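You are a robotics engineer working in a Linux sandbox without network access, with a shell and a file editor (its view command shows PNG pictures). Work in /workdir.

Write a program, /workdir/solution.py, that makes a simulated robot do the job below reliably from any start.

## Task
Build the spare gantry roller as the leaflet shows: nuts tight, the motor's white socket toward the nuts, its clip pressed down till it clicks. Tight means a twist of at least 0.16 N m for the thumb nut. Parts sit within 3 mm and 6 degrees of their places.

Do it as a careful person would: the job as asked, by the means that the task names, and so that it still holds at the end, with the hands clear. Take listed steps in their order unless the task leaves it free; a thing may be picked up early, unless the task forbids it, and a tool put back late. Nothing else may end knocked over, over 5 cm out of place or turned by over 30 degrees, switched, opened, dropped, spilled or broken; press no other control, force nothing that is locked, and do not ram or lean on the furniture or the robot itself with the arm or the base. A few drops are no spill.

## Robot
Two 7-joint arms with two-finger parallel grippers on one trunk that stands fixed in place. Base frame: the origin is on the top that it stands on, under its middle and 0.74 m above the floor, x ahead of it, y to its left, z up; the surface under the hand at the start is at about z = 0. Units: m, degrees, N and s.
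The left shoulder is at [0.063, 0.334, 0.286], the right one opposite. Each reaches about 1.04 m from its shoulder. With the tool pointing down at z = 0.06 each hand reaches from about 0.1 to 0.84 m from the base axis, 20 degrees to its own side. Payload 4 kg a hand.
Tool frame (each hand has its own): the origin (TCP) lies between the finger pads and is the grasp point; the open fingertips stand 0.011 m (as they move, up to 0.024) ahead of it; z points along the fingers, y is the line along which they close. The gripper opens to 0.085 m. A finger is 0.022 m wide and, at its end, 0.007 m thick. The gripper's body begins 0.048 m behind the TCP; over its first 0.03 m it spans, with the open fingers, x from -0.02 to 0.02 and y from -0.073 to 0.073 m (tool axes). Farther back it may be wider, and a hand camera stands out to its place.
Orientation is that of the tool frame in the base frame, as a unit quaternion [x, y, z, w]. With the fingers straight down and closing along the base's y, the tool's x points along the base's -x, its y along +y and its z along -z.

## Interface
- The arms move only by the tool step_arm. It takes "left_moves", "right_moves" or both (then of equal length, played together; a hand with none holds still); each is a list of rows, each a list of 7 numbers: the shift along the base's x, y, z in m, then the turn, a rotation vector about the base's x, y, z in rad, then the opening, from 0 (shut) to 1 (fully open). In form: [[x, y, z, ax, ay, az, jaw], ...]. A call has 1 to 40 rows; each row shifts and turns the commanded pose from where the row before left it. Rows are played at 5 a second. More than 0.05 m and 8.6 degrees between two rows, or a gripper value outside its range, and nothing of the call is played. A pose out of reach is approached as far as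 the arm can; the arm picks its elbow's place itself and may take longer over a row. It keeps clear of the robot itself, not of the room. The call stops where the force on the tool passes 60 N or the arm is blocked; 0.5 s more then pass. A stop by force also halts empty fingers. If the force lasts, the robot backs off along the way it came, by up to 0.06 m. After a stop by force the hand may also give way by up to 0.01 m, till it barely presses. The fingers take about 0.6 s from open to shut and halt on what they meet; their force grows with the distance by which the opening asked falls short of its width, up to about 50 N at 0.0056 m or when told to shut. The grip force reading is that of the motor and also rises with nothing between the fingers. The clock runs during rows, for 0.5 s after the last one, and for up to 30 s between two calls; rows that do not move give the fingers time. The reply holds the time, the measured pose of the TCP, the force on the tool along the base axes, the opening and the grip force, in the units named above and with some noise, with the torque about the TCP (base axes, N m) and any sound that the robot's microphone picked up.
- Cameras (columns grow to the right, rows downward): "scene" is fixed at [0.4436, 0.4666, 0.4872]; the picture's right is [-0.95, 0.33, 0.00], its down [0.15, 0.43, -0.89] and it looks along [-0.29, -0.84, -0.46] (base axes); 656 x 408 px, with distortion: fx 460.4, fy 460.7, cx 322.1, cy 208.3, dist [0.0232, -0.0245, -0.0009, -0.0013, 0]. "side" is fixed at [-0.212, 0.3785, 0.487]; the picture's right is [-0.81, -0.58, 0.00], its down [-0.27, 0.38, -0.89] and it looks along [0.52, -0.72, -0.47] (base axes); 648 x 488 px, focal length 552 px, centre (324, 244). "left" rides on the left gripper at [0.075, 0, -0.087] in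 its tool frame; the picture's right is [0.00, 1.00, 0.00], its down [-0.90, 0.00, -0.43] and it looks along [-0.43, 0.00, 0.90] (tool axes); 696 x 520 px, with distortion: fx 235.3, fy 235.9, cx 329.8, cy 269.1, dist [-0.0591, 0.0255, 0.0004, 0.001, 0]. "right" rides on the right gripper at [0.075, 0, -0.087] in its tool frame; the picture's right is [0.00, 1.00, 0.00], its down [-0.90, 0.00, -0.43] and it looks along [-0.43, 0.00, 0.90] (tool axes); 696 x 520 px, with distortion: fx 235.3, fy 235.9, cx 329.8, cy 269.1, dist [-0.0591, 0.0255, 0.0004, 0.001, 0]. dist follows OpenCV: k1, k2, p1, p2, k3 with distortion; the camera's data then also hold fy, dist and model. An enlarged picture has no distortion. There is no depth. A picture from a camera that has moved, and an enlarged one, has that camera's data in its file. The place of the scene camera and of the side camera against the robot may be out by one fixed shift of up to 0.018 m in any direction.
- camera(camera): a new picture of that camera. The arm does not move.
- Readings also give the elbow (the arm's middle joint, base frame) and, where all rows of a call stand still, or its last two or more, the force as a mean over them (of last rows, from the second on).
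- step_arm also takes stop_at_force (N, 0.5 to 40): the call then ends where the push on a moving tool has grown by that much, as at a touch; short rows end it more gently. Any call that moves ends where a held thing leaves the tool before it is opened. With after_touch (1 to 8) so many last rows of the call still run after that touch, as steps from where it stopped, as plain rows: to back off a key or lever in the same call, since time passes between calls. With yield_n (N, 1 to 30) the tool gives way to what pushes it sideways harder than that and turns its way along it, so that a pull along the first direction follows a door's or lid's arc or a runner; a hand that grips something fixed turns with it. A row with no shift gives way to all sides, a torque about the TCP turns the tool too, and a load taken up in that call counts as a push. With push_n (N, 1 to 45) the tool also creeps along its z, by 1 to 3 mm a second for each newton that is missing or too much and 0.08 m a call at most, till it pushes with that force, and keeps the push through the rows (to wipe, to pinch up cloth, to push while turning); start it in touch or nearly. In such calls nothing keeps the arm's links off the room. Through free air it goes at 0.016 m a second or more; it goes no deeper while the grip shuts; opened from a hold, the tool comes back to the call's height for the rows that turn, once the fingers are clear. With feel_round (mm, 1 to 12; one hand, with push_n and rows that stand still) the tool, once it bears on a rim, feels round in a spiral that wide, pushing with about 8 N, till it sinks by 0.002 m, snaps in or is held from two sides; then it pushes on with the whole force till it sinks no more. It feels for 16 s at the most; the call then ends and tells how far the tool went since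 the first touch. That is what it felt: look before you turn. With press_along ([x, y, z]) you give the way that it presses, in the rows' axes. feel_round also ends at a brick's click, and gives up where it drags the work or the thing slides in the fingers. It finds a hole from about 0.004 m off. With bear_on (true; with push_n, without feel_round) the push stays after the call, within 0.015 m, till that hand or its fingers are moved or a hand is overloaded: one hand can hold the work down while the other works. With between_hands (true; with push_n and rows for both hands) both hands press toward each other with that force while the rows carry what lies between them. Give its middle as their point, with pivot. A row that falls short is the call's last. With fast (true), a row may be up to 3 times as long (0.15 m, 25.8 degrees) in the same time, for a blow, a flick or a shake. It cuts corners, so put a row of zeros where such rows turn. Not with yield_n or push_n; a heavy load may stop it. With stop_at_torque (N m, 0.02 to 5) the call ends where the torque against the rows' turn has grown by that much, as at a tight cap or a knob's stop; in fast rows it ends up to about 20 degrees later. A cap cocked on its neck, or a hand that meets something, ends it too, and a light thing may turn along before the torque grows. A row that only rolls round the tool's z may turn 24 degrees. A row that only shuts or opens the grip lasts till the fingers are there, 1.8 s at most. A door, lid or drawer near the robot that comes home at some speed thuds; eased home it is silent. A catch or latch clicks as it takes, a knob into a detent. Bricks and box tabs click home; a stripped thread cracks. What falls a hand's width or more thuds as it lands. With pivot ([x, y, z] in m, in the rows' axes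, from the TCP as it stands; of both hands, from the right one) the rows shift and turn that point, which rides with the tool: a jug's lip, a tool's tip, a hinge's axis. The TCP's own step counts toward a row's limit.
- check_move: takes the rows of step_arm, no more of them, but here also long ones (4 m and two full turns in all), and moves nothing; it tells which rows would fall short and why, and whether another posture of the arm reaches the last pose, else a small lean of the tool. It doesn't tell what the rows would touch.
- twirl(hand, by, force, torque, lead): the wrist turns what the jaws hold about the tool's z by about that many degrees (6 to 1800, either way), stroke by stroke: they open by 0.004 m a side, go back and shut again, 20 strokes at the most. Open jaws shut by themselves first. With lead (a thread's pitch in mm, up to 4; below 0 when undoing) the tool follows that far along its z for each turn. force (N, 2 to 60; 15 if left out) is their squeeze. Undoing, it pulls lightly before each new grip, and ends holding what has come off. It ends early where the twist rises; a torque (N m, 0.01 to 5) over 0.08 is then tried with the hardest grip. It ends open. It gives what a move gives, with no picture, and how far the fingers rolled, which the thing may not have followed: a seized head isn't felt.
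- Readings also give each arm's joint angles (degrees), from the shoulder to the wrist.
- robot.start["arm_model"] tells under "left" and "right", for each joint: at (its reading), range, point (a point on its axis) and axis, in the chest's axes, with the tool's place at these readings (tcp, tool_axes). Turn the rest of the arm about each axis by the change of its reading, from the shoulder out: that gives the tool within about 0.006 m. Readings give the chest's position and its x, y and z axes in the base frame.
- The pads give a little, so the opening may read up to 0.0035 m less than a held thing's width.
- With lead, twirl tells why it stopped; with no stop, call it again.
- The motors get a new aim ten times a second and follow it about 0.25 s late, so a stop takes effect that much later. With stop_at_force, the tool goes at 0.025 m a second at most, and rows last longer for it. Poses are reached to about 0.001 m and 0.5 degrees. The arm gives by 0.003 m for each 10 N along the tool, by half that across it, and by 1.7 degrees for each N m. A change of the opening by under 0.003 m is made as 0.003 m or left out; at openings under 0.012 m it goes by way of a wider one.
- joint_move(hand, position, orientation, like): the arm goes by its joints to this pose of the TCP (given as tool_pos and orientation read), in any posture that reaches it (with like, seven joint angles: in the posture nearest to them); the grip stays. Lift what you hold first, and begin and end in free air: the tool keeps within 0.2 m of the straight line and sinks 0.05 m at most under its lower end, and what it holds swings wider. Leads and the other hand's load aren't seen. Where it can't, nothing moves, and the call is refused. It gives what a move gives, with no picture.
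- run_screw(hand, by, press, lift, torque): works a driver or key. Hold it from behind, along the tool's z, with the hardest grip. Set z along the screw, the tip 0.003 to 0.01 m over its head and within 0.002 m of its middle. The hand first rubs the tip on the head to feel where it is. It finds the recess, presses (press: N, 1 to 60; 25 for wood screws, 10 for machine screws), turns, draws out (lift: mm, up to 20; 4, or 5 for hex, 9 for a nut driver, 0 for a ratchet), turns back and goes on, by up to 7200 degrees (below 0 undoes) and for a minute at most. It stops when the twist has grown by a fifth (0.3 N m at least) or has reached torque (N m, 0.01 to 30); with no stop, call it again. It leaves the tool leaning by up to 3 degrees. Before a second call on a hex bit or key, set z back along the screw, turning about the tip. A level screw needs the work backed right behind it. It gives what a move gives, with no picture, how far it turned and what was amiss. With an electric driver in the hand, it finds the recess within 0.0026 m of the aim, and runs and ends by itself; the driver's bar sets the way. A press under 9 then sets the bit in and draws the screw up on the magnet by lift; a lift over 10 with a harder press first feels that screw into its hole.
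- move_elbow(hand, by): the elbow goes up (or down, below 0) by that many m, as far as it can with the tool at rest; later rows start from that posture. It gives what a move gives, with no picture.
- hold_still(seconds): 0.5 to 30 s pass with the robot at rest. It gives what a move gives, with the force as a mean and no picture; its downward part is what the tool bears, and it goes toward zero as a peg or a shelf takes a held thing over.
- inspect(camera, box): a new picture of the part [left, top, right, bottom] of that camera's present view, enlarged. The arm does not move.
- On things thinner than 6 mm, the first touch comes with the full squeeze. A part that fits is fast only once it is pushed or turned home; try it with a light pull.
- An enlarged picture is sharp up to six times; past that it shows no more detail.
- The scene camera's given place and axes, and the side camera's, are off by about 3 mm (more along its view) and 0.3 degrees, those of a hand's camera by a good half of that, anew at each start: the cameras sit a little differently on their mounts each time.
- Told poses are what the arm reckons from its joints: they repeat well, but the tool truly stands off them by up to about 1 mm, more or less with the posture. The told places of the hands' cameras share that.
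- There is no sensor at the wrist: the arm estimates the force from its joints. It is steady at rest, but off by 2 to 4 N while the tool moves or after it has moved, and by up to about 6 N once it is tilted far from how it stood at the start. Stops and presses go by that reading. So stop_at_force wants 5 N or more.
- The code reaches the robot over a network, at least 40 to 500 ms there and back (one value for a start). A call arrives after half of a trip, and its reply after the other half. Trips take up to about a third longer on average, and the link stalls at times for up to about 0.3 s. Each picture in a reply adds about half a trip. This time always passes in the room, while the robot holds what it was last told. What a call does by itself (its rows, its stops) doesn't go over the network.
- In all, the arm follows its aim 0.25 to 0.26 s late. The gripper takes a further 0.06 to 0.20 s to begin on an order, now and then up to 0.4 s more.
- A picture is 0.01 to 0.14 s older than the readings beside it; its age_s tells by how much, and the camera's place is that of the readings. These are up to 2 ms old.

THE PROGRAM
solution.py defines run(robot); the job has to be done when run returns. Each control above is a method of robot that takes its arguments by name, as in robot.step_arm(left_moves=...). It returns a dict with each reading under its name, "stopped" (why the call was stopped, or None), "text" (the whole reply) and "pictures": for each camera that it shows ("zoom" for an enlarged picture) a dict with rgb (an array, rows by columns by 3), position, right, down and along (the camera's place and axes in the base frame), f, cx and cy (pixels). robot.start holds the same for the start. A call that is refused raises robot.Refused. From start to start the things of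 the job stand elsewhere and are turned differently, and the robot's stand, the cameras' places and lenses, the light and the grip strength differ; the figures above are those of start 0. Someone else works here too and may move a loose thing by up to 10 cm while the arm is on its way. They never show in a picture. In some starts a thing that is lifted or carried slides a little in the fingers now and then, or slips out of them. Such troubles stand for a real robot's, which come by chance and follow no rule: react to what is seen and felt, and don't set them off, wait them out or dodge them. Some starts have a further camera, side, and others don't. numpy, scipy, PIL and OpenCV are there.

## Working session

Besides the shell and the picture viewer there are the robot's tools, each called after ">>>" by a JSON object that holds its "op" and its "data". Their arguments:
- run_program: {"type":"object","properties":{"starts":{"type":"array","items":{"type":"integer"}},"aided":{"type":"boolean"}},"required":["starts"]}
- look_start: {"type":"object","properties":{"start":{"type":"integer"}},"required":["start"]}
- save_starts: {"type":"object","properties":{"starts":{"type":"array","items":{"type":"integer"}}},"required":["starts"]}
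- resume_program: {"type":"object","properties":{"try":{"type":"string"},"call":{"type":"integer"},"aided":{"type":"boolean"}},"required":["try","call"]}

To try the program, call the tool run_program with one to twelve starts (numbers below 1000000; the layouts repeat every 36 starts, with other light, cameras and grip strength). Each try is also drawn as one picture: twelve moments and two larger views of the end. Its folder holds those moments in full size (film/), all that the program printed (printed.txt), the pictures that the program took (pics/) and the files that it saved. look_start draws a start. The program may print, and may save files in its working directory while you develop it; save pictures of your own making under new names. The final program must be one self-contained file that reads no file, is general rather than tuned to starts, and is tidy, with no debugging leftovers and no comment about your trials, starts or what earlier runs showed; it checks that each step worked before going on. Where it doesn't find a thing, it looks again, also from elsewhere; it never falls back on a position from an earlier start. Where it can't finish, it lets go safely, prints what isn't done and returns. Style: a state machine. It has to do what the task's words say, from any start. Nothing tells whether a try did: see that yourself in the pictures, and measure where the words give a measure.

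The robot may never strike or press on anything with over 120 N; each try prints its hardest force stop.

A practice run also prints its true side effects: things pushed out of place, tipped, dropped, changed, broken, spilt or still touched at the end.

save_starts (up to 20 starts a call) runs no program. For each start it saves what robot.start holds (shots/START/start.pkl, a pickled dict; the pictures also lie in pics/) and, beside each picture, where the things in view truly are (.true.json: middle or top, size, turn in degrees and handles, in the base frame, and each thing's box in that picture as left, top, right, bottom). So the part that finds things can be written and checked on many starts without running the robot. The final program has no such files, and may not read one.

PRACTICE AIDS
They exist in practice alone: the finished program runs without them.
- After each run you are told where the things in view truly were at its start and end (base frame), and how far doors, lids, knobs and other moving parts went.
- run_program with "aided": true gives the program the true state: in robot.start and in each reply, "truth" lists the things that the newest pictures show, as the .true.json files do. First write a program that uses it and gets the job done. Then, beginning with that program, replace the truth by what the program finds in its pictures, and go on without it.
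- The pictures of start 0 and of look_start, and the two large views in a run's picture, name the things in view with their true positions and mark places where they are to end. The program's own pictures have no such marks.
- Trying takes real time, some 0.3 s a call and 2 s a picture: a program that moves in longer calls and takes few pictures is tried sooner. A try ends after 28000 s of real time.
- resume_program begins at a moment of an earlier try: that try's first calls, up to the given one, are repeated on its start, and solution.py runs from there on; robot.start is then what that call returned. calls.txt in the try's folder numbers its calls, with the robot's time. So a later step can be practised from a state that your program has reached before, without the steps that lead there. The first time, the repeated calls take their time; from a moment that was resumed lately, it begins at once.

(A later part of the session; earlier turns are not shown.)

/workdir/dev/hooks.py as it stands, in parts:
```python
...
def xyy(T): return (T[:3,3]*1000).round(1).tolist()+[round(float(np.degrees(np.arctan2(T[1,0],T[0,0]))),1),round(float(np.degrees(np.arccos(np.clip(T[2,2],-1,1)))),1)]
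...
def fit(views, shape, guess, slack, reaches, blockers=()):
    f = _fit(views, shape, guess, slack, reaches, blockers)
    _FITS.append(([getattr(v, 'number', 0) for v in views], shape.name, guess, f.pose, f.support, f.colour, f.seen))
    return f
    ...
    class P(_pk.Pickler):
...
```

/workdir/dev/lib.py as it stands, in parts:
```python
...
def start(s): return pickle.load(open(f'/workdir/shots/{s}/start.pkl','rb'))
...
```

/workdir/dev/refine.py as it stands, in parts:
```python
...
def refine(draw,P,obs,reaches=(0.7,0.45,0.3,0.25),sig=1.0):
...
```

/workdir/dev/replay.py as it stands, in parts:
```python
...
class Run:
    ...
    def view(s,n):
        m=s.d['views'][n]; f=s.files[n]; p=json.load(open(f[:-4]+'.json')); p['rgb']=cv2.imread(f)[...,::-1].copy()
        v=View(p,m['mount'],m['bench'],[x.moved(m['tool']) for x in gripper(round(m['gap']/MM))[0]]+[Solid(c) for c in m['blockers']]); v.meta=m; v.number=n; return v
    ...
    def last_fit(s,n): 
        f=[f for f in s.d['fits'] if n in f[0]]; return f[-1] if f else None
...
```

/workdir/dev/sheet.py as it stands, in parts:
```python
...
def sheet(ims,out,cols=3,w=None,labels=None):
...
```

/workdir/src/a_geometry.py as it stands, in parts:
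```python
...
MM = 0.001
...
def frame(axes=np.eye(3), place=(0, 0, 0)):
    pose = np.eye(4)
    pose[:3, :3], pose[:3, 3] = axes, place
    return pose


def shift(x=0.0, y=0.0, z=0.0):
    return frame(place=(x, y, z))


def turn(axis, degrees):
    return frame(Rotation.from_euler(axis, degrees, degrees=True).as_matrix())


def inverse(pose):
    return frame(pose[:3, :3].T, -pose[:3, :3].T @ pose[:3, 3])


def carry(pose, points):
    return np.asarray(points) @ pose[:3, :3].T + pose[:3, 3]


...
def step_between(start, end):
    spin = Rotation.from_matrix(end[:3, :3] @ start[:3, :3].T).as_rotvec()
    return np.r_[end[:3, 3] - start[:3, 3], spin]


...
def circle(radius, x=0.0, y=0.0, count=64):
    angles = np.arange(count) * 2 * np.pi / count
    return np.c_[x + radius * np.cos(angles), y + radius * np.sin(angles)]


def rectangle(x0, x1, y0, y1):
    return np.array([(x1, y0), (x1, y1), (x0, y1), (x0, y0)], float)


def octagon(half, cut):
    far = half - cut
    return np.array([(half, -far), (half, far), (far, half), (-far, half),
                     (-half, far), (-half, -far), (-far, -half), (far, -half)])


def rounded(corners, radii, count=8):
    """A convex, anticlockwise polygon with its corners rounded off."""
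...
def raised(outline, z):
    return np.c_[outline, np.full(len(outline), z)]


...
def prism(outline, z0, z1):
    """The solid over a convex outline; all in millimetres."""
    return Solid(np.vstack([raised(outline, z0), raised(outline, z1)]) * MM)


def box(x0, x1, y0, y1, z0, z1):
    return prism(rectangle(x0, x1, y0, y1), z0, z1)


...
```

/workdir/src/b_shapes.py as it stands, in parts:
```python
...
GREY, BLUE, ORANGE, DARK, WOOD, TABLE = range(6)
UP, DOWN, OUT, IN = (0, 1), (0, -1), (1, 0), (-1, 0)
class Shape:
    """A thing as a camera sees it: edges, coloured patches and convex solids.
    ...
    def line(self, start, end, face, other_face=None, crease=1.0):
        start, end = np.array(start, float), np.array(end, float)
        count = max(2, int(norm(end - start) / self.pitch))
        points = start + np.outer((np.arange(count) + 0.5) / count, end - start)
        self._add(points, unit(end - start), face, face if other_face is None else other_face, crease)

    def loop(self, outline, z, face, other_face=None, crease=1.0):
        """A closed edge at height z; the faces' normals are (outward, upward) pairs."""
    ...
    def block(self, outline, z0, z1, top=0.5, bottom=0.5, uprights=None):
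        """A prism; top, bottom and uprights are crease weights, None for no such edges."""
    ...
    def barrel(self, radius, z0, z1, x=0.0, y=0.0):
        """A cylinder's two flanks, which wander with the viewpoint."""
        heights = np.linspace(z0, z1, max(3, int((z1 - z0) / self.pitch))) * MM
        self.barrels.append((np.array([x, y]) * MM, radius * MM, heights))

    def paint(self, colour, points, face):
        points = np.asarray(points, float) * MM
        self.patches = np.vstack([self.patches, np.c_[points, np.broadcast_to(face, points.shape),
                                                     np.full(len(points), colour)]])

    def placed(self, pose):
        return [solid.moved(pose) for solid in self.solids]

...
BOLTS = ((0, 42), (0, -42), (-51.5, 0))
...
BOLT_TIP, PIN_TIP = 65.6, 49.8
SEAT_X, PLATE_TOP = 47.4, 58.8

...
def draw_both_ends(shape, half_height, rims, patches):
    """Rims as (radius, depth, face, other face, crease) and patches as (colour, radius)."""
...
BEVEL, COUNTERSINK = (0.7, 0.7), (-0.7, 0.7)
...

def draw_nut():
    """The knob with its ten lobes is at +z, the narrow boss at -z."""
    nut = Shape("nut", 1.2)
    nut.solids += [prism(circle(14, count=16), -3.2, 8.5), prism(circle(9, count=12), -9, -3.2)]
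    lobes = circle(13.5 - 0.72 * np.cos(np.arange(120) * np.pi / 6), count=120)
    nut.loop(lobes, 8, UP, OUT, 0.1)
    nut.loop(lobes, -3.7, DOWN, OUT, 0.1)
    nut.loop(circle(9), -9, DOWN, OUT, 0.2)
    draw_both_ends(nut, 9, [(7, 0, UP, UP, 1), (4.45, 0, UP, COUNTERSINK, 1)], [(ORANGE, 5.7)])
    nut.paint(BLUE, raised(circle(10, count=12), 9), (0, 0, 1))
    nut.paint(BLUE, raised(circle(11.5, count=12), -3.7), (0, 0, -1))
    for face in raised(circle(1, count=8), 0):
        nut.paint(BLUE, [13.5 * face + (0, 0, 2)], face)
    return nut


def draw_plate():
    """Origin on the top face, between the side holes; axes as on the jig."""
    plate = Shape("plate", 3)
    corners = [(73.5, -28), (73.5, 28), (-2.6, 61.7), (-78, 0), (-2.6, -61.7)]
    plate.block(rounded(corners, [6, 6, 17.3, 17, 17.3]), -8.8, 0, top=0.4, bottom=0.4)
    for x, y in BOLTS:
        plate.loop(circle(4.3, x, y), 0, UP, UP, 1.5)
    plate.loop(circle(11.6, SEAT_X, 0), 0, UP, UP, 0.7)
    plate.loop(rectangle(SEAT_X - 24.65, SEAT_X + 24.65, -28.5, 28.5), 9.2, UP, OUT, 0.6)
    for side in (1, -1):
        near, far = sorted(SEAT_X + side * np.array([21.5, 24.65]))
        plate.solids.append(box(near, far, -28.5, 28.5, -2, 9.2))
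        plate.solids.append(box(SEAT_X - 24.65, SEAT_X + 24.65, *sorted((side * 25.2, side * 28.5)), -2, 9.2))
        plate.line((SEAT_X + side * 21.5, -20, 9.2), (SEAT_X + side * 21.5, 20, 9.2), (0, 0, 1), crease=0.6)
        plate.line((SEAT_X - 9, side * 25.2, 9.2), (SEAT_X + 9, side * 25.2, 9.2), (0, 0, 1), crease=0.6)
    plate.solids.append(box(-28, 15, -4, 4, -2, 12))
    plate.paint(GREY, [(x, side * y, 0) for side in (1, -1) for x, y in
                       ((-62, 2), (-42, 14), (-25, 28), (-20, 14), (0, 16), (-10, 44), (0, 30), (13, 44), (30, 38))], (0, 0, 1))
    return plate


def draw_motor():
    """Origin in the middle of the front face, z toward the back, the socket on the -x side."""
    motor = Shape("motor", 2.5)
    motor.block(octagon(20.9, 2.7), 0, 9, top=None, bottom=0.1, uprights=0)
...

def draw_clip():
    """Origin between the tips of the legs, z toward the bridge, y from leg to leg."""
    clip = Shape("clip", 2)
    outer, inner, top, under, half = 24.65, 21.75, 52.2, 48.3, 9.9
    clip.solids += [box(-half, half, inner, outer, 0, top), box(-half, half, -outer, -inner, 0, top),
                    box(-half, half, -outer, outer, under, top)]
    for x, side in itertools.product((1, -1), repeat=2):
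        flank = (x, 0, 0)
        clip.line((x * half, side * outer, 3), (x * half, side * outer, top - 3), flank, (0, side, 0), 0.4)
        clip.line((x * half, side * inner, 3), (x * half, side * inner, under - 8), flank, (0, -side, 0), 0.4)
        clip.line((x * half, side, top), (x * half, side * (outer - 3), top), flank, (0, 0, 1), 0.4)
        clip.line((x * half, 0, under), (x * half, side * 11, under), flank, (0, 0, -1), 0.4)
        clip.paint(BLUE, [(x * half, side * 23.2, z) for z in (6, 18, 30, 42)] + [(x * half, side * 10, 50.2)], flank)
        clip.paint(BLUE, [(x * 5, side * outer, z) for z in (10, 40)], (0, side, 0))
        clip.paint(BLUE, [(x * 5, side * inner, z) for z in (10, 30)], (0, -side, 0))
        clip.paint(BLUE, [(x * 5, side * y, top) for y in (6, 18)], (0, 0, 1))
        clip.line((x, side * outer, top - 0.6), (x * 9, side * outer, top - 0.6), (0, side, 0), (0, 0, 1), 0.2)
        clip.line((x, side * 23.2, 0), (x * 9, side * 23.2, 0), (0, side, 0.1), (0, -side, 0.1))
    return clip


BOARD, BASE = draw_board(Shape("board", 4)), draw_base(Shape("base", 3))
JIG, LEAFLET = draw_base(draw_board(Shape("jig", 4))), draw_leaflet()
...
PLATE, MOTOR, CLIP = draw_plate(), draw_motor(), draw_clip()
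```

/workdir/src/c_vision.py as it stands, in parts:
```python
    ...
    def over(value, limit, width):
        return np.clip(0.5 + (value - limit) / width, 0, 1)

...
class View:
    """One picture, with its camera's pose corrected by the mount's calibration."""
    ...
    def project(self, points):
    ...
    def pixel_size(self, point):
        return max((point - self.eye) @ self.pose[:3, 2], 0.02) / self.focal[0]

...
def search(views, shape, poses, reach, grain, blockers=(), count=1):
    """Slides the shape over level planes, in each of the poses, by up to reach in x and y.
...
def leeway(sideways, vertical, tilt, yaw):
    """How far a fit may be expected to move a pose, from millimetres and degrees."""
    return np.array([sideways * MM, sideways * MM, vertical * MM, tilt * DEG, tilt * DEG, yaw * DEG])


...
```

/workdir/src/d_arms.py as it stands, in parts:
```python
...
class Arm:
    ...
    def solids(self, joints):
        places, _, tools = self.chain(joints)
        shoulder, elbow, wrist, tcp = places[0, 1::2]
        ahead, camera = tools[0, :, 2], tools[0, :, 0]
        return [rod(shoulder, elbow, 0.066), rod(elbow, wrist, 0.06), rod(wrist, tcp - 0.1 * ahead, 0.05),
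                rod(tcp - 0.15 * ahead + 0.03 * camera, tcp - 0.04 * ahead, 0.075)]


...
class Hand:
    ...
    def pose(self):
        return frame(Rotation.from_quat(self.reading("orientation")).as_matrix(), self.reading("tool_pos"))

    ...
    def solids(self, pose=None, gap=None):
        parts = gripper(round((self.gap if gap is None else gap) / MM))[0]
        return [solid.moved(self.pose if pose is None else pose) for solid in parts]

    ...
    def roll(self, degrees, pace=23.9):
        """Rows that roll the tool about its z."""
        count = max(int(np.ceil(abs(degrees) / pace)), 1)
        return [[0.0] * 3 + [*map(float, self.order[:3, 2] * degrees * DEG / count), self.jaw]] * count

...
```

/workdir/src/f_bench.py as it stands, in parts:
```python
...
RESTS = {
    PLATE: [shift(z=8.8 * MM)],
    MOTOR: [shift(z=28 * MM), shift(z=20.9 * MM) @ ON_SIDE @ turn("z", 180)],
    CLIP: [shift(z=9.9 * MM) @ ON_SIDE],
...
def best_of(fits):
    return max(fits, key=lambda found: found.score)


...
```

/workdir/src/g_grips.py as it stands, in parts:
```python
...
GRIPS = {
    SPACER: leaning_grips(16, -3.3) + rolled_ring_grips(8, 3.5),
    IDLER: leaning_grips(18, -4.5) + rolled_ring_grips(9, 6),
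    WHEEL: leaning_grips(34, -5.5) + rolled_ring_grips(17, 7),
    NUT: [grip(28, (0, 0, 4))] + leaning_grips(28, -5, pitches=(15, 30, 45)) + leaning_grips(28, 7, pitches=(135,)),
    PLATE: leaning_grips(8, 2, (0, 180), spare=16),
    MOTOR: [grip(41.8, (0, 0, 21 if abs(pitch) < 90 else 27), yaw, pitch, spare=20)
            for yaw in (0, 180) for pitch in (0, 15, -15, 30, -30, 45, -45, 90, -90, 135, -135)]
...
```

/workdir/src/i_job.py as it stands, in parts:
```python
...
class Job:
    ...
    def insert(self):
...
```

View /workdir/view/a.png

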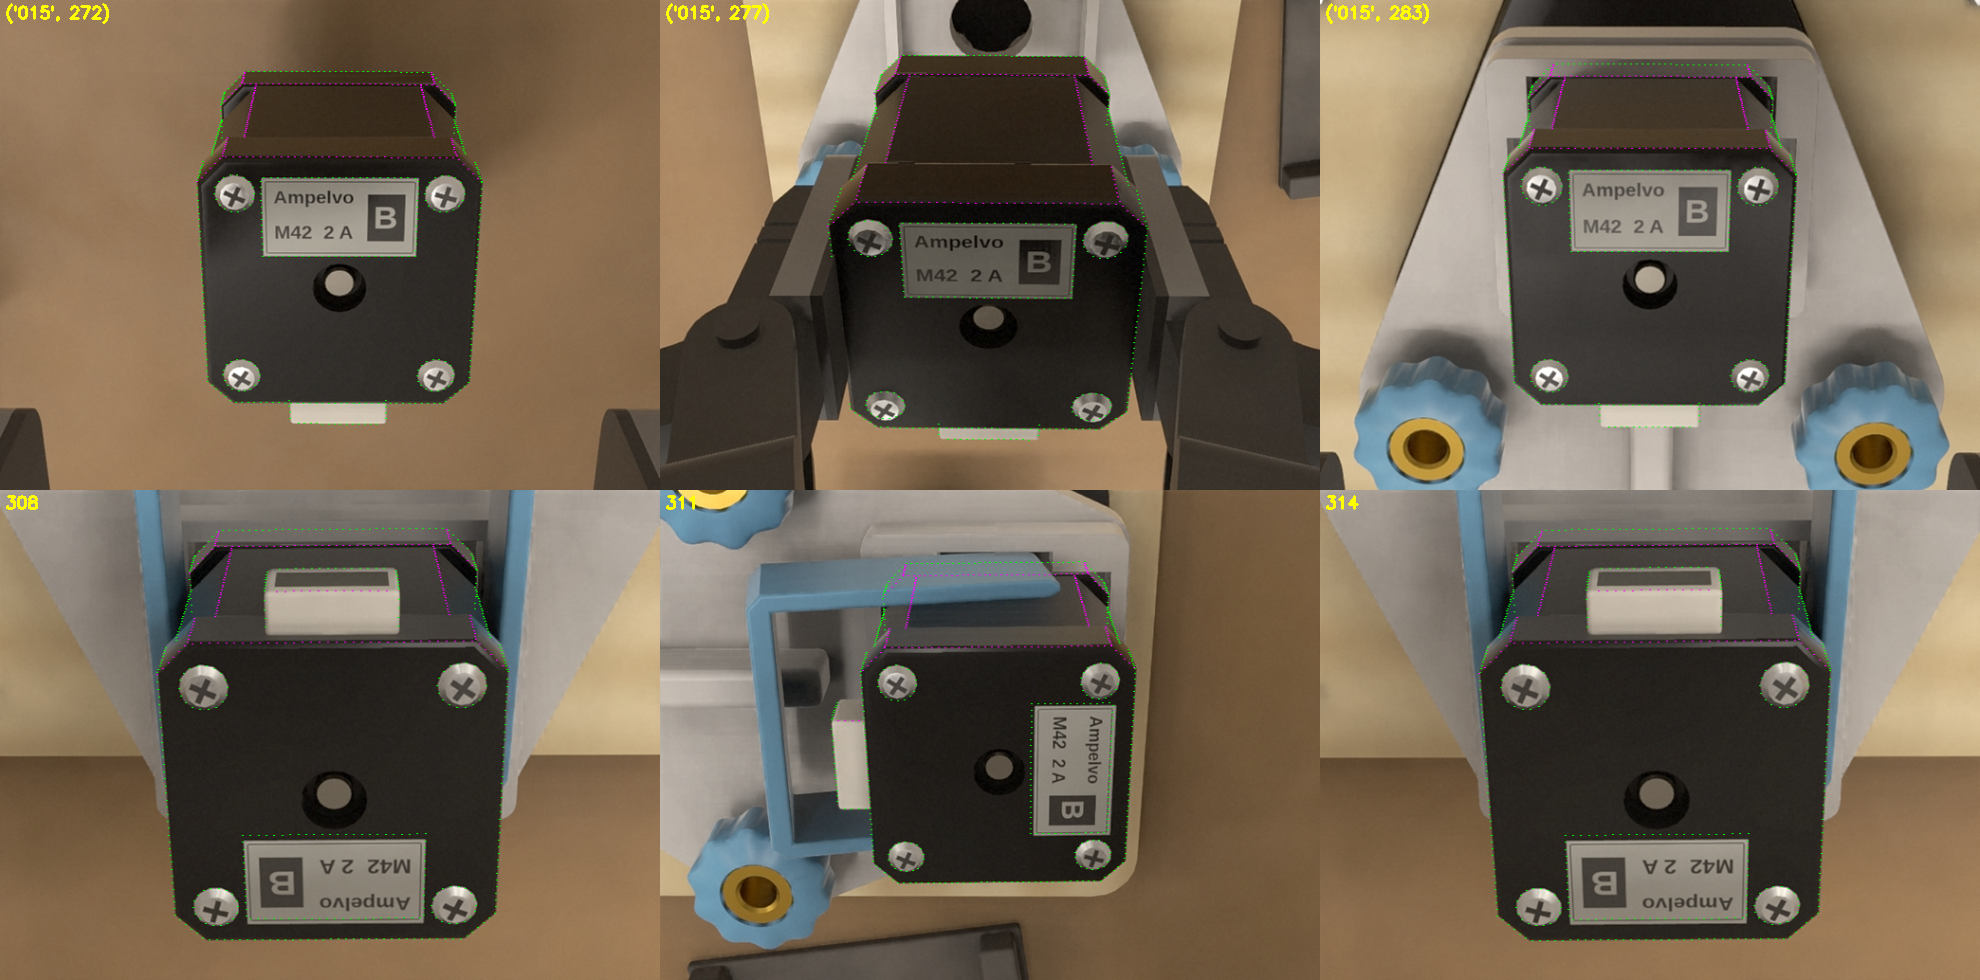

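```bash
cd /workdir && python - <<'X'
p='src/b_shapes.py'; s=open(p).read()
s=s.replace("SEAT_X, PLATE_TOP = 47.4, 58.8","SEAT_X, PLATE_TOP = 47.25, 58.1")
a=s.index('def draw_nut'); b=s.index('def draw_clip')
s=s[:a]+'''def draw_nut():
    """The knob with its ten lobes is at +z, the narrow boss at -z."""
    nut = Shape("nut", 1.2)
    nut.solids += [prism(circle(14, count=16), -1.5, 8), prism(circle(9, count=12), -9, -1.5)]
    lobes = circle(13.82 - 0.68 * np.cos(np.arange(120) * np.pi / 6), count=120)
    nut.loop(lobes, 7.5, UP, OUT, 0.1)
    nut.loop(lobes, -1.5, DOWN, OUT, 0.1)
    nut.loop(circle(9), -9, DOWN, OUT, 0.2)
    draw_both_ends(nut, 9, [(6.93, 0, UP, UP, 1), (4.43, 0, UP, COUNTERSINK, 0.7), (3.72, 0.8, COUNTERSINK, IN, 0.3)],
                   [(ORANGE, 5.7)])
    nut.paint(BLUE, raised(circle(10, count=12), 9), (0, 0, 1))
    nut.paint(BLUE, raised(circle(11.5, count=12), -2), (0, 0, -1))
    for face in raised(circle(1, count=8), 0):
        nut.paint(BLUE, [13.8 * face + (0, 0, 3)], face)
    return nut


def draw_plate():
    """Origin on the top face, between the side holes; axes as on the jig."""
    plate = Shape("plate", 3)
    corners = [(73.45, -27.8), (73.45, 27.8), (-2.7, 61.76), (-78.4, 0), (-2.7, -61.76)]
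    plate.block(rounded(corners, [6.7, 6.7, 17.05, 16.8, 17.05]), -8.2, 0, top=0.4, bottom=0.4)
    for x, y in BOLTS:
        plate.loop(circle(4.48, x, y), 0, UP, UP, 1.5)
    plate.loop(circle(11.6, SEAT_X, 0), 0, UP, UP, 0.7)
    plate.loop(rounded(rectangle(SEAT_X - 24.6, SEAT_X + 24.6, -28.55, 28.55), [3] * 4), 9, UP, OUT, 0.6)
    for side in (1, -1):
        near, far = sorted(SEAT_X + side * np.array([21.45, 24.6]))
        plate.solids.append(box(near, far, -28.5, 28.5, -2, 9))
        plate.solids.append(box(SEAT_X - 24.6, SEAT_X + 24.6, *sorted((side * 25.2, side * 28.5)), -2, 9))
        plate.line((SEAT_X + side * 21.45, -20, 9), (SEAT_X + side * 21.45, 20, 9), (0, 0, 1), crease=0.6)
        plate.line((SEAT_X - 9, side * 25.2, 9), (SEAT_X + 9, side * 25.2, 9), (0, 0, 1), crease=0.6)
    plate.solids.append(box(-28, 15, -4, 4, -2, 14))
    plate.paint(GREY, [(x, side * y, 0) for side in (1, -1) for x, y in
                       ((-62, 2), (-42, 14), (-25, 28), (-20, 14), (0, 16), (-10, 44), (0, 30), (13, 44), (30, 38))], (0, 0, 1))
    return plate


def draw_motor():
    """Origin in the middle of the front face, z toward the back, the socket on the -x side."""
    motor = Shape("motor", 2.5)
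    motor.block(octagon(21, 3.9), 0, 8.3, top=None, bottom=0.1, uprights=0)
    motor.block(octagon(20.85, 6.2), 8.3, 39, top=None, bottom=None, uprights=0)
    motor.block(octagon(21, 3.9), 39, 47.3, top=0.1, bottom=None, uprights=0)
    motor.solids += [prism(circle(7.9, count=10), -28, 0), box(-26.5, -20, -8, 8, 36.2, 44.8)]
    motor.barrel(7.9, -24, -11)
    for x, y in itertools.product((15.5, -15.5), repeat=2):
        motor.loop(circle(2.9, x, y), 47.8, UP)
    motor.loop(rectangle(5.5, 18.1, -11.6, 11.6), 47.9, UP)
    for y in (-8, 8):
        motor.line((-26.5, y, 37), (-26.5, y, 44), (-1, 0, 0), (0, np.sign(y), 0), 0.4)
        motor.line((-26, y, 44.8), (-21.5, y, 44.8), (0, 0, 1), (0, np.sign(y), 0), 0.4)
    for z, face in ((36.2, -1), (44.8, 1)):
        motor.line((-26.5, -7, z), (-26.5, 7, z), (-1, 0, 0), (0, 0, face), 0.4)
    motor.paint(GREY, [(-24, y, 44.8) for y in (-5, 0, 5)] + [(16, y, 48) for y in (-9, 0, 9)], (0, 0, 1))
    motor.paint(DARK, [(x, y, 48) for x in (-15, -7, 0) for y in (-9, 9)], (0, 0, 1))
    motor.paint(GREY, [(-26.5, y, z) for y in (-7, 0, 7) for z in (36.9, 44.1)], (-1, 0, 0))
    for face, across in zip(raised(circle(1, count=4), 0), raised(np.roll(circle(1, count=4), 1, 0), 0)):
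        motor.paint(DARK, [21 * face + k * across + (0, 0, z) for k in (-12, 12) for z in (5, 24, 43)], face)
        motor.paint(GREY, [7 * face + (0, 0, -14)], face)
    for y in (-8, 8):
        motor.paint(GREY, [(-24, y, z) for z in (38, 40.5, 43)], (0, np.sign(y), 0))
    return motor


'''+s[b:]
open(p,'w').write(s)
X
sed -i 's/PLATE: \[shift(z=8.8 \* MM)\]/PLATE: [shift(z=8.2 * MM)]/; s/20\.9 \* MM/21 * MM/g' src/f_bench.py; sed -i 's/grip(41.8,/grip(42,/g' src/g_grips.py
cat > dev/t10.py <<'X'
from replay import *
r=Run('015'); ims=[]
rib=Shape('rib',0.8); rib.block(rectangle(-28,15,-4,4),0,14,uprights=1)
for run,n in (('015',178),('015',189),('015',230),('015',258),('016',200),('015',294)):
    r=Run(run); v=r.view(n); P=r.last_fit(n)[3]; im=over(v,[(rib,P)])
    c=v.project(carry(P,np.array([[-0.012,0,0.006]])))[0]*im.shape[1]/v.size[0]; h=0.036/v.pixel_size(P[:3,3])*im.shape[1]/v.size[0]
    ims.append(cv2.warpAffine(im,np.array([[1,0,h-c[0]],[0,1,h-c[1]]])*(300/h),(600,600),flags=cv2.INTER_CUBIC))
sheet(ims,'view/a.png',3,w=520,labels=range(6))
X
python dev/t10.py && echo ok
```

```text
ok
```

View /workdir/view/a.png

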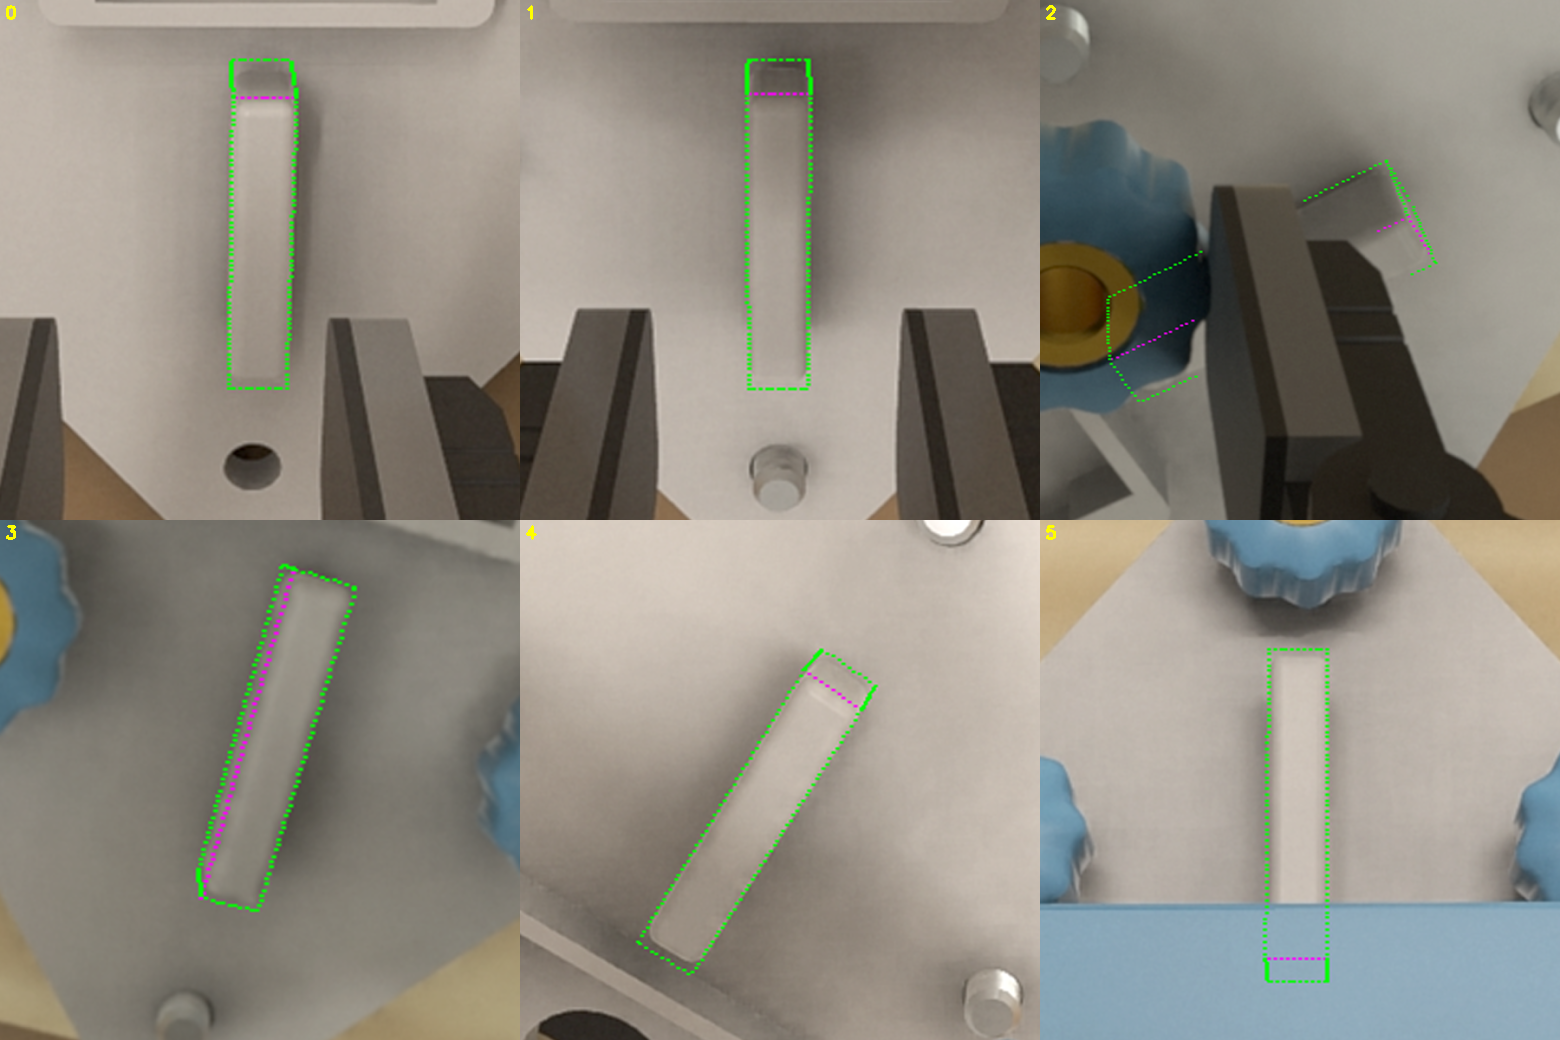

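```bash
cd /workdir && sed -i 's/plate.solids.append(box(-28, 15, -4, 4, -2, 14))/plate.solids.append(box(-27, 14.5, -4, 4, -2, 14))/' src/b_shapes.py && cat > dev/r_clip.py <<'X'
from refine import *
def draw(p):
    clip = Shape("clip", 0.7); clip.solids=CLIP.solids
    outer, inner, top, under, half, c, tip = (p[k] for k in 'outer inner top under half c tip'.split())
    for x, side in itertools.product((1, -1), repeat=2):
        flank = (x, 0, 0)
        clip.line((x * half, side * outer, 4), (x * half, side * outer, 48), flank, (0, side, 0), 0.4)
        clip.line((x * half, side * inner, 4), (x * half, side * inner, 46), flank, (0, -side, 0), 0.4)
        clip.line((x * half, side*.3, top), (x * half, side * 21, top), flank, (0, 0, 1), 0.4)
        clip.line((x * half, side*.3, under), (x * half, side * 20, under), flank, (0, 0, -1), 0.4)
        clip.line((x*.3, side * outer, top - c), (x * 9, side * outer, top - c), (0, side, 0), (0, side*.7, .7), 0.3)
        clip.line((x*.3, side * (outer-c), top), (x * 9, side * (outer-c), top), (0, 0, 1), (0, side*.7, .7), 0.3)
        clip.line((x*.3, side * p['ty'], 0), (x * 6, side * p['ty'], 0), (0, side, 0.1), (0, -side, 0.1))
        clip.line((x*tip, side * p['ty'], 0), (x * half, side * p['ty'], p['tz']), (0, side, 0.1), (0, -side, 0.1))
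    return clip
P=dict(outer=24.65,inner=21.75,top=52.2,under=49,half=9.9,c=2,tip=7,ty=23,tz=3)
r=Run('015'); obs=[]
for n in (286,293,294):
    v=r.view(n); pose=r.last_fit(286)[3] if n==286 else v.meta['tool']@inverse(GRIPS[CLIP][1].pose)
    f=best_of(fit([v],draw(P),pose@shift(x*MM,0,0),leeway(2,2,2,2),(2,1.5,1,0.6)) for x in (-2,0,2)); print(n,(step_between(pose,f.pose)*U).round(1),round(f.support,2))
    obs.append(dict(view=v,pose=f.pose,prior=pose,slack=leeway(3,1,1,3) if n==286 else leeway(2,2,2,2),id=n))
seat=obs[-1]['pose']
for n in (298,308,311,314):
    v=r.view(n); poses=[shift(0.3385,-0.029,0.077)@turn('y',a) for a in (-90,-85,-95,-80)]
    bl=MOTOR.placed(shift(0.329,-0.029,0.058))
    g=search([v],CLIP,poses,0.008,0.5*MM,bl)[0][1]; f=fit([v],draw(P),g,leeway(3,3,3,3),(2,1.5,1,0.6),bl); print(n,xyy(f.pose),round(f.support,2))
    if n in (298,311): obs.append(dict(view=v,pose=f.pose,prior=f.pose.copy(),slack=leeway(5,2,3,3),bl=bl,id=n))
P=refine(draw,P,obs,reaches=(1,0.7,0.45,0.3,0.25))
for o in obs: print(o['id'],(step_between(o['prior'],o['pose'])*U).round(1))
sh=draw(P); obs.pop(2); sheet([over(o['view'],[(sh,o['pose'])]) for o in obs],'view/a.png',2,w=800,labels=[str(o['id']) for o in obs])
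X
python dev/r_clip.py
```

```text
286 [ 0.5  0.1 -0.3  0.3 -1.   0. ] 0.84
293 [ 0.1  0.1 -1.2 -0.2 -0.3  0.5] 0.63
294 [ 0.2  0.2 -0.7 -0.2 -0.1  0.6] 0.64
298 [337.2, -30.5, 75.0, -0.8, 79.5] 0.77
308 [338.6, -27.9, 74.4, -2.2, 80.2] 0.79
311 [339.2, -27.4, 74.5, -1.8, 80.0] 0.73
314 [338.0, -28.2, 74.1, -1.2, 80.1] 0.79
outer=24.64(0.11) inner=21.72(0.10) top=52.37(0.27) under=48.78(0.26) half=9.81(0.04) c=2.21(0.03) tip=7.04(0.91) ty=23.51(0.23) tz=3.12(0.85)
median px 0.29
286 [ 0.5  0.1 -0.2  0.3 -0.9  0. ]
293 [ 0.1 -0.   0.6 -0.1  0.4  0.4]
294 [ 0.2 -0.1  0.9 -0.3  0.4  0.3]
298 [-0.1  0.  -0.1  0.   0.3  0.1]
311 [-0.3 -0.5 -1.  -0.3  0.8 -0.3]
```

View /workdir/view/a.png

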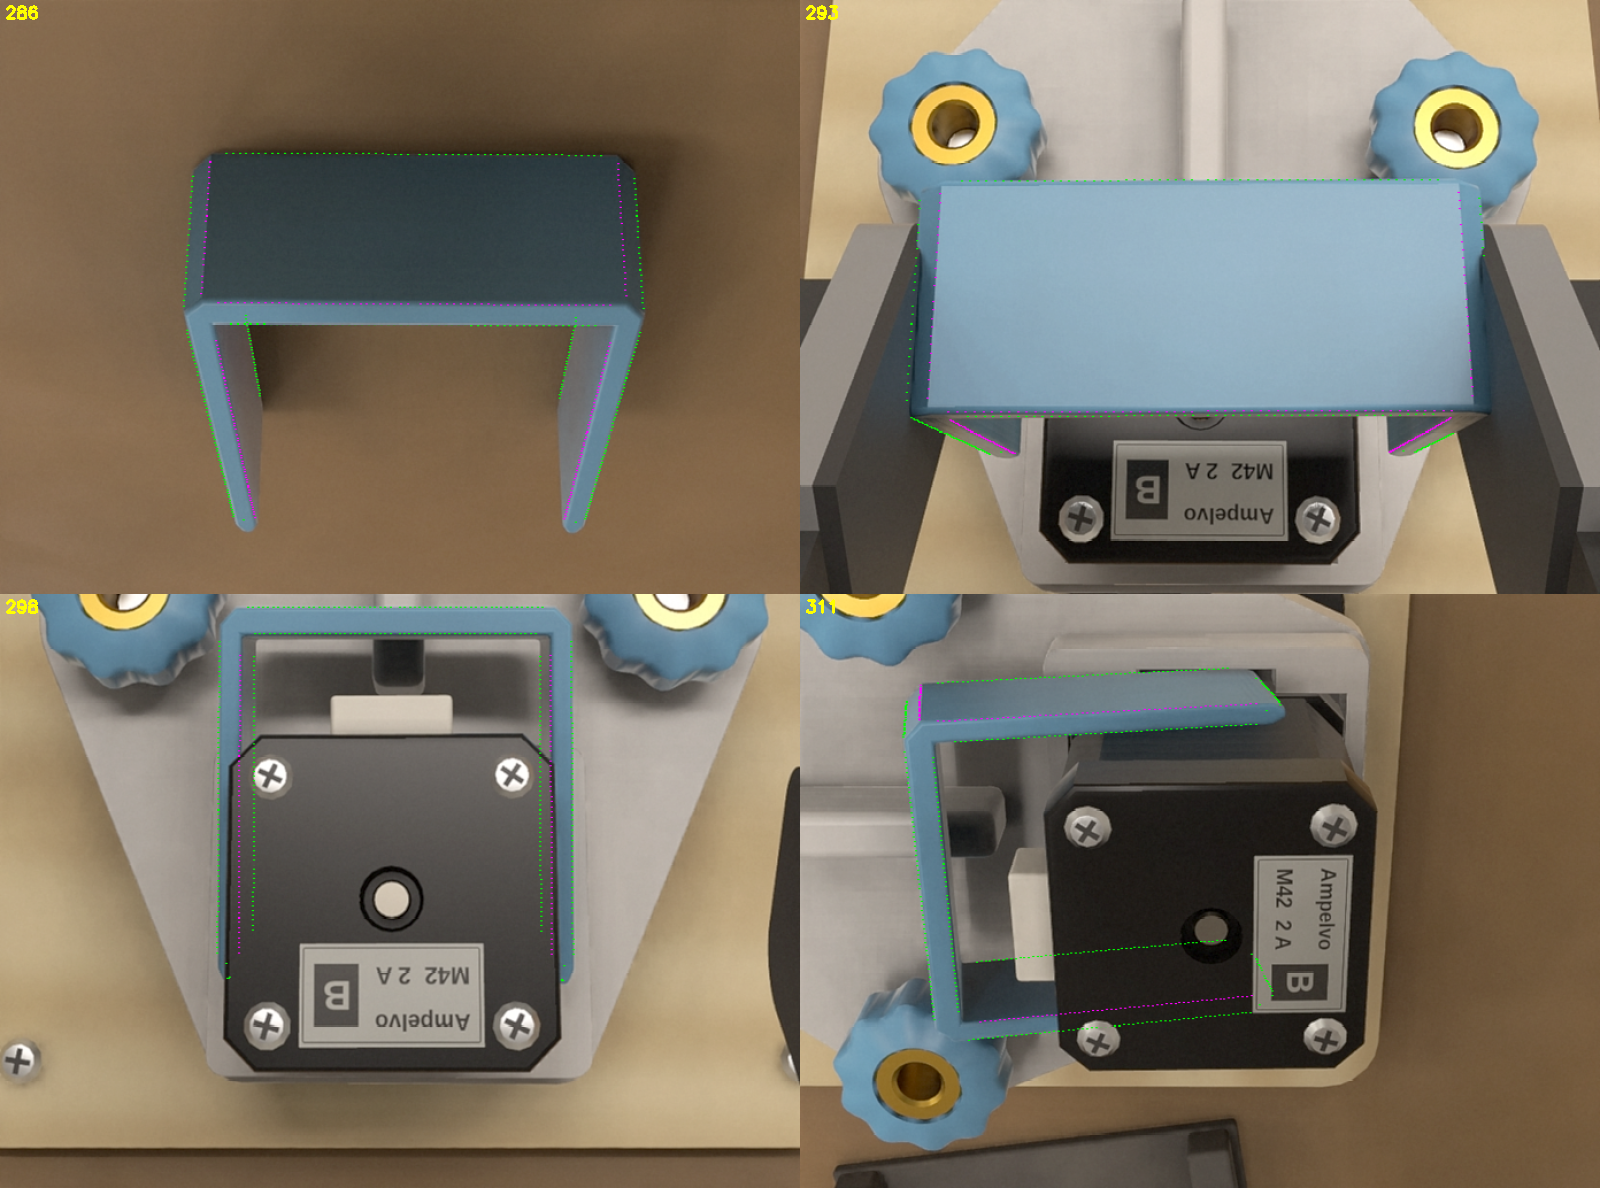

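```bash
cd /workdir && python - <<'X'
p='src/b_shapes.py'; s=open(p).read()
s=s.replace("24.65, 21.75, 52.2, 48.3, 9.9","24.65, 21.72, CLIP_TOP, 48.7, 9.82")
s=s.replace("SEAT_X, PLATE_TOP = 47.25, 58.1","SEAT_X, PLATE_TOP, CLIP_TOP = 47.25, 58.1, 52.3")
s=s.replace("(x * half, side * inner, under - 8)","(x * half, side * inner, under - 3)").replace("(x * half, side * 11, under)","(x * half, side * 19, under)")
s=s.replace("""        clip.line((x, side * outer, top - 0.6), (x * 9, side * outer, top - 0.6), (0, side, 0), (0, 0, 1), 0.2)
""","""        bevel = (0, side * 0.7, 0.7)
        clip.line((x, side * outer, top - 2.2), (x * 9, side * outer, top - 2.2), (0, side, 0), bevel, 0.3)
        clip.line((x, side * (outer - 2.2), top), (x * 9, side * (outer - 2.2), top), (0, 0, 1), bevel, 0.6)
""")
open(p,'w').write(s)
X
grep "^#18[1-9] " runs/015_start3/log.txt | cut -c1-120; python - <<'X'
import sys; sys.path.insert(0,'/workdir/dev')
from replay import *
r=Run('015')
for n in (178,183,184,189):
    v=r.view(n); t=v.meta['tool']; f=r.last_fit(n)
    print(n,'tool',xyy(t),'x axis',t[:3,0].round(2),'cam in tool',(inverse(t)@v.told)[:3,3]*1e3,f[1],xyy(f[3]),'in tool',xyy(inverse(t)@f[3]))
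v=r.view(184); held=PLATE.placed(r.last_fit(183)[3]); j=v.meta['jig']; print(xyy(j))
for sh in (BOARD,JIG):
    f=fit([v],sh,j,leeway(2,1.5,0.6,0.6),(2.5,1.5,1,0.6,0.4),held); print(sh.name,xyy(f.pose),f.support,f.seen)
v=r.view(183); f=fit([v],BOARD,j,leeway(2,1.5,0.6,0.6),(2.5,1.5,1,0.6,0.4),held); print(xyy(f.pose),f.support,f.seen)
v=r.view(189); f=fit([v],BOARD,j,leeway(2,1.5,0.6,0.6),(2.5,1.5,1,0.6,0.4),PLATE.placed(r.last_fit(189)[3])); print(xyy(f.pose),f.support,f.seen)
X
```

```text
#181 t408.0 cpu0.0 step_arm right  7rows d[-0.3  0.3 90. ] jaw0.0 -> [ 379.1 -201.6  132.1] F[0.4, 0.3, -1.6] gap8.0 gf3
#182 t416.3 cpu0.0 joint_move right  -> [281.9 -27.7 120.4] F[0.5, -1.0, 0.4] gap8.0 gf37 q[ 54  24   0 116   0  40 -53]
#183 t416.3 cpu0.0 inspect right
#184 t416.3 cpu0.5 inspect right
#185 t419.9 cpu0.0 step_arm right {'stop_at_force': 6} 13rows d[  1.7  -0.1 -36.7] jaw0.0 -> [283.  -28.  100.2] F[-0.3,
#186 t425.8 cpu0.0 step_arm right {'push_n': 8, 'feel_round': 3, 'press_along': [0, 0, -1]} 3rows d[0. 0. 0.] jaw0.0 -> 
#187 t427.3 cpu0.0 step_arm right  2rows d[0. 0. 0.] jaw24.0 -> [280.9 -30.   84. ] F[0.0, -0.3, 1.3] gap24.0 gf0 q[ 54 
#188 t428.9 cpu0.0 step_arm right  4rows d[ 0.   0.  56.5] jaw24.0 -> [281.  -29.9 140.4] F[0.0, -0.1, -0.3] gap24.0 gf0
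#189 t428.9 cpu0.0 inspect right
178 tool [380.1, -202.5, 114.6, 103.9, 170.2] x axis [-0.24  0.96  0.11] cam in tool [ 75.0042   0.038  -88.3466] plate [376.2, -200.8, 16.7, 103.8, 9.4] in tool [-8.5, 9.2, 97.2, 0.2, 179.5]
183 tool [281.9, -27.7, 120.4, 0.3, 179.8] x axis [ 1.    0.01 -0.  ] cam in tool [ 75.8226   0.1783 -88.6519] plate [281.7, -27.5, 94.3, 0.2, 0.3] in tool [-0.2, -0.1, 26.1, 0.1, 179.8]
184 tool [281.9, -27.7, 120.4, 0.3, 179.8] x axis [ 1.    0.01 -0.  ] cam in tool [ 75.8226   0.1783 -88.6519] base [281.6, -28.2, 0.3, 0.3, 0.1] in tool [-0.1, 0.8, 120.1, 0.0, 179.8]
189 tool [281.0, -29.9, 140.4, 0.2, 179.7] x axis [1. 0. 0.] cam in tool [ 75.9587  -0.3754 -89.096 ] plate [281.0, -29.3, 58.0, 0.1, 1.2] in tool [-0.4, -0.5, 82.4, 0.1, 178.6]
[281.8, -28.2, 0.0, 0.2, 0.1]
board [281.7, -27.9, 0.3, 0.2, 0.2] 0.9785365093314419 0.27607361963190186
jig [281.6, -28.0, 0.3, 0.2, 0.3] 0.9789622118898491 0.18412698412698414
[281.7, -28.0, 0.5, 0.2, 0.2] 0.9763895841956974 0.5337423312883436
[281.8, -28.2, 0.3, 0.2, 0.3] 0.9745415298622021 0.7914110429447853
```

```bash
cd /workdir && python - <<'X'
import sys; sys.path.insert(0,'/workdir/dev')
from replay import *
st=pickle.load(open('shots/3/start.pkl','rb'))
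for h in ('right','left'):
    T=frame(Rotation.from_quat(st[h+'_orientation']).as_matrix(),st[h+'_tool_pos']); C=inverse(T)@View(st['pictures'][h]).told; print(h,C[:3,3]*1e3,Rotation.from_matrix(C[:3,:3]).as_rotvec()*57.3)
    if h=='right': cam=C
r=Run('015'); L=open(r.dir+'/log.txt').read().split('\n'); U=np.array([1e3,1e3,1e3,57.3,57.3,57.3])
prev={int(l.split()[0][1:]):l.split()[3] for l in L if l.startswith('#')}
for n in sorted(r.files):
    if n>212: break
    v=r.view(n); t=v.meta['tool']; f=r.last_fit(n)
    if prev[n-1]!='inspect' and (n<16 or n>160): print(n,prev[n-1],f and f[1],(step_between(t,v.told@inverse(cam))*U).round(1))
import json; print({k:v for k,v in json.load(open(r.files[183][:-4]+'.json')).items()})
X
sed -n '/^def step_between/,/^def /p;/^def nudged/,/^def /p' src/a_geometry.py
```

```text
right [ 74.2009  -0.1188 -88.8028] [-20.0742 -19.9894  88.3252]
left [ 75.9   0.2 -87.6] [-20.0786 -19.995   88.3422]
3 hold_still board [-0.1  0.6 -0.1  0.1 -0.  -0. ]
6 hold_still board [ 1.4  1.1 -0.5  0.2 -0.1 -0. ]
9 hold_still board [ 1.2 -0.6 -0.3 -0.  -0.2  0.1]
11 joint_move None [-0.4  0.3 -0.2  0.  -0.   0. ]
12 camera spacer [-0.4  0.3 -0.2  0.  -0.   0. ]
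163 joint_move spacer [ 1.  -0.2 -0.6  0.1 -0.   0.1]
169 step_arm spacer [ 0.9 -0.3 -0.7  0.  -0.2  0.1]
172 hold_still spacer [ 1.3  0.9 -0.5  0.1 -0.1  0. ]
175 hold_still spacer [ 0.1  0.5 -0.1  0.  -0.   0. ]
178 joint_move plate [-0.1  0.9 -0.4  0.  -0.1 -0. ]
183 joint_move plate [ 1.8 -0.  -0.3  0.1 -0.1 -0.1]
189 step_arm plate [ 1.9  0.4  0.2  0.  -0.1 -0. ]
193 joint_move nut [ 0.7 -0.7  0.3  0.  -0.1  0. ]
199 joint_move nut [ 1.2 -0.8 -0.4  0.  -0.1  0. ]
203 twirl None [ 1.3 -0.7 -0.2  0.  -0.1  0. ]
205 twirl None [ 1.3 -0.7 -0.1  0.1 -0.1 -0. ]
207 twirl None [ 1.9  0.2 -0.4  0.1 -0.2 -0.1]
210 step_arm nut [ 1.8  0.4 -1.1  0.1 -0.1  0.1]
{'position': [0.3579, -0.0276, 0.2089], 'right': [0.0061, -1.0, -0.0036], 'down': [-0.9023, -0.007, 0.431], 'along': [-0.431, 0.0007, -0.9023], 'f': 453.1, 'cx': 351.6, 'cy': 265.0, 'age_s': 0.049}
def nudged(pose, step):
    """The pose shifted by step[:3] and turned about its own origin by step[3:]."""
    return frame(Rotation.from_rotvec(step[3:]).as_matrix() @ pose[:3, :3], pose[:3, 3] + step[:3])


def step_between(start, end):
def step_between(start, end):
    spin = Rotation.from_matrix(end[:3, :3] @ start[:3, :3].T).as_rotvec()
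    return np.r_[end[:3, 3] - start[:3, 3], spin]


def despun(pose, like):
```

```bash
cd /workdir && python - <<'X'
import sys; sys.path.insert(0,'/workdir/dev')
from replay import *
U=np.array([1e3,1e3,1e3,57.3,57.3,57.3])
N=frame(Rotation.from_matrix(np.array([[0,1,0],[-0.9029,0,-0.4299],[-0.4299,0,0.9029]]).T).as_matrix(),(0.075,0,-0.087))
for s in range(0,8):
    st=pickle.load(open(f'shots/{s}/start.pkl','rb')); o=[]
    for h in ('right','left'):
        T=frame(Rotation.from_quat(st[h+'_orientation']).as_matrix(),st[h+'_tool_pos']); o.append((step_between(T@N,View(st['pictures'][h]).told)*U).round(2))
    print(s,*o)
for run in ('015','011_start5','010'):
  try: r=Run(run)
  except Exception as e: print(e); continue
  L=open(r.dir+'/log.txt').read().split('\n'); D={}
  prev={int(l.split()[0][1:]):l.split()[3] for l in L if l.startswith('#')}
  for n in sorted(r.files):
    import json; p=json.load(open(r.files[n][:-4]+'.json')); p['rgb']=np.zeros((4,4,3),np.uint8); m=r.d['views'][n]; v=View(p,bench=0)
    if prev[n-1] not in('inspect','camera'): D.setdefault((m['hand'],prev[n-1]),[]).append(step_between(m['tool']@N,v.told)*U)
  for k,d in D.items(): print(run,k,len(d),np.mean(d,0).round(2),np.std(d,0).round(2))
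X
```

```text
0 [ 0.4   0.25  1.3  -0.14 -0.04  0.01] [-1.1  -0.3   0.6  -0.1  -0.09 -0.04]
1 [ 0.77 -0.48  1.85  0.05 -0.03  0.03] [-0.6   1.    0.8   0.11 -0.05 -0.03]
2 [-0.1   0.7   2.1  -0.02 -0.05  0.02] [-0.2  -0.8   0.6  -0.01  0.01  0.03]
3 [ 0.8  -0.13  1.8   0.04 -0.08  0.06] [-0.9   0.2   0.6   0.04 -0.09  0.05]
4 [ 0.3   0.5   1.4  -0.05  0.04 -0.1 ] [-0.87 -0.27  0.75  0.02  0.06 -0.05]
5 [ 0.4  -0.25  1.7   0.04 -0.03 -0.08] [-0.9   0.45  0.7  -0.03  0.01 -0.08]
6 [ 0.5  -0.75  2.    0.05 -0.07  0.06] [-0.7   0.8   0.7   0.02 -0.07 -0.03]
7 [ 0.17  0.75  1.65  0.06 -0.13 -0.03] [-0.5  -0.85  0.8   0.03 -0.13 -0.04]
015 ('right', 'hold_still') 7 [ 0.69  0.2   1.61  0.04 -0.1   0.07] [0.08 0.13 0.1  0.03 0.03 0.04]
015 ('right', 'joint_move') 87 [ 0.7   0.07  1.66  0.07 -0.09  0.07] [0.29 0.25 0.25 0.07 0.06 0.06]
015 ('right', 'step_arm') 16 [ 0.69  0.13  1.38  0.03 -0.08  0.06] [0.24 0.18 0.34 0.04 0.05 0.04]
015 ('right', 'twirl') 3 [ 0.85 -0.09  1.68  0.09 -0.07  0.05] [0.08 0.1  0.   0.04 0.04 0.05]
015 ('left', 'hold_still') 3 [-0.88  0.04  0.49  0.09 -0.07  0.05] [0.09 0.16 0.21 0.01 0.02 0.01]
015 ('left', 'joint_move') 32 [-0.86  0.04  0.63  0.08 -0.07  0.06] [0.28 0.29 0.21 0.07 0.08 0.06]
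015 ('left', 'twirl') 6 [-1.    0.04  0.63  0.09 -0.1   0.06] [0.23 0.15 0.17 0.05 0.07 0.05]
015 ('left', 'step_arm') 2 [-0.88  0.24  0.6   0.08 -0.04  0.02] [0.   0.26 0.19 0.   0.   0.02]
011_start5 ('left', 'hold_still') 6 [-0.8   0.39  0.57  0.01 -0.01 -0.02] [0.14 0.18 0.18 0.04 0.03 0.02]
011_start5 ('right', 'hold_still') 7 [ 0.49 -0.27  1.58  0.06 -0.01 -0.02] [0.14 0.14 0.07 0.04 0.06 0.04]
011_start5 ('right', 'step_arm') 1 [ 0.12 -0.21  1.28  0.11 -0.02 -0.03] [0. 0. 0. 0. 0. 0.]
```

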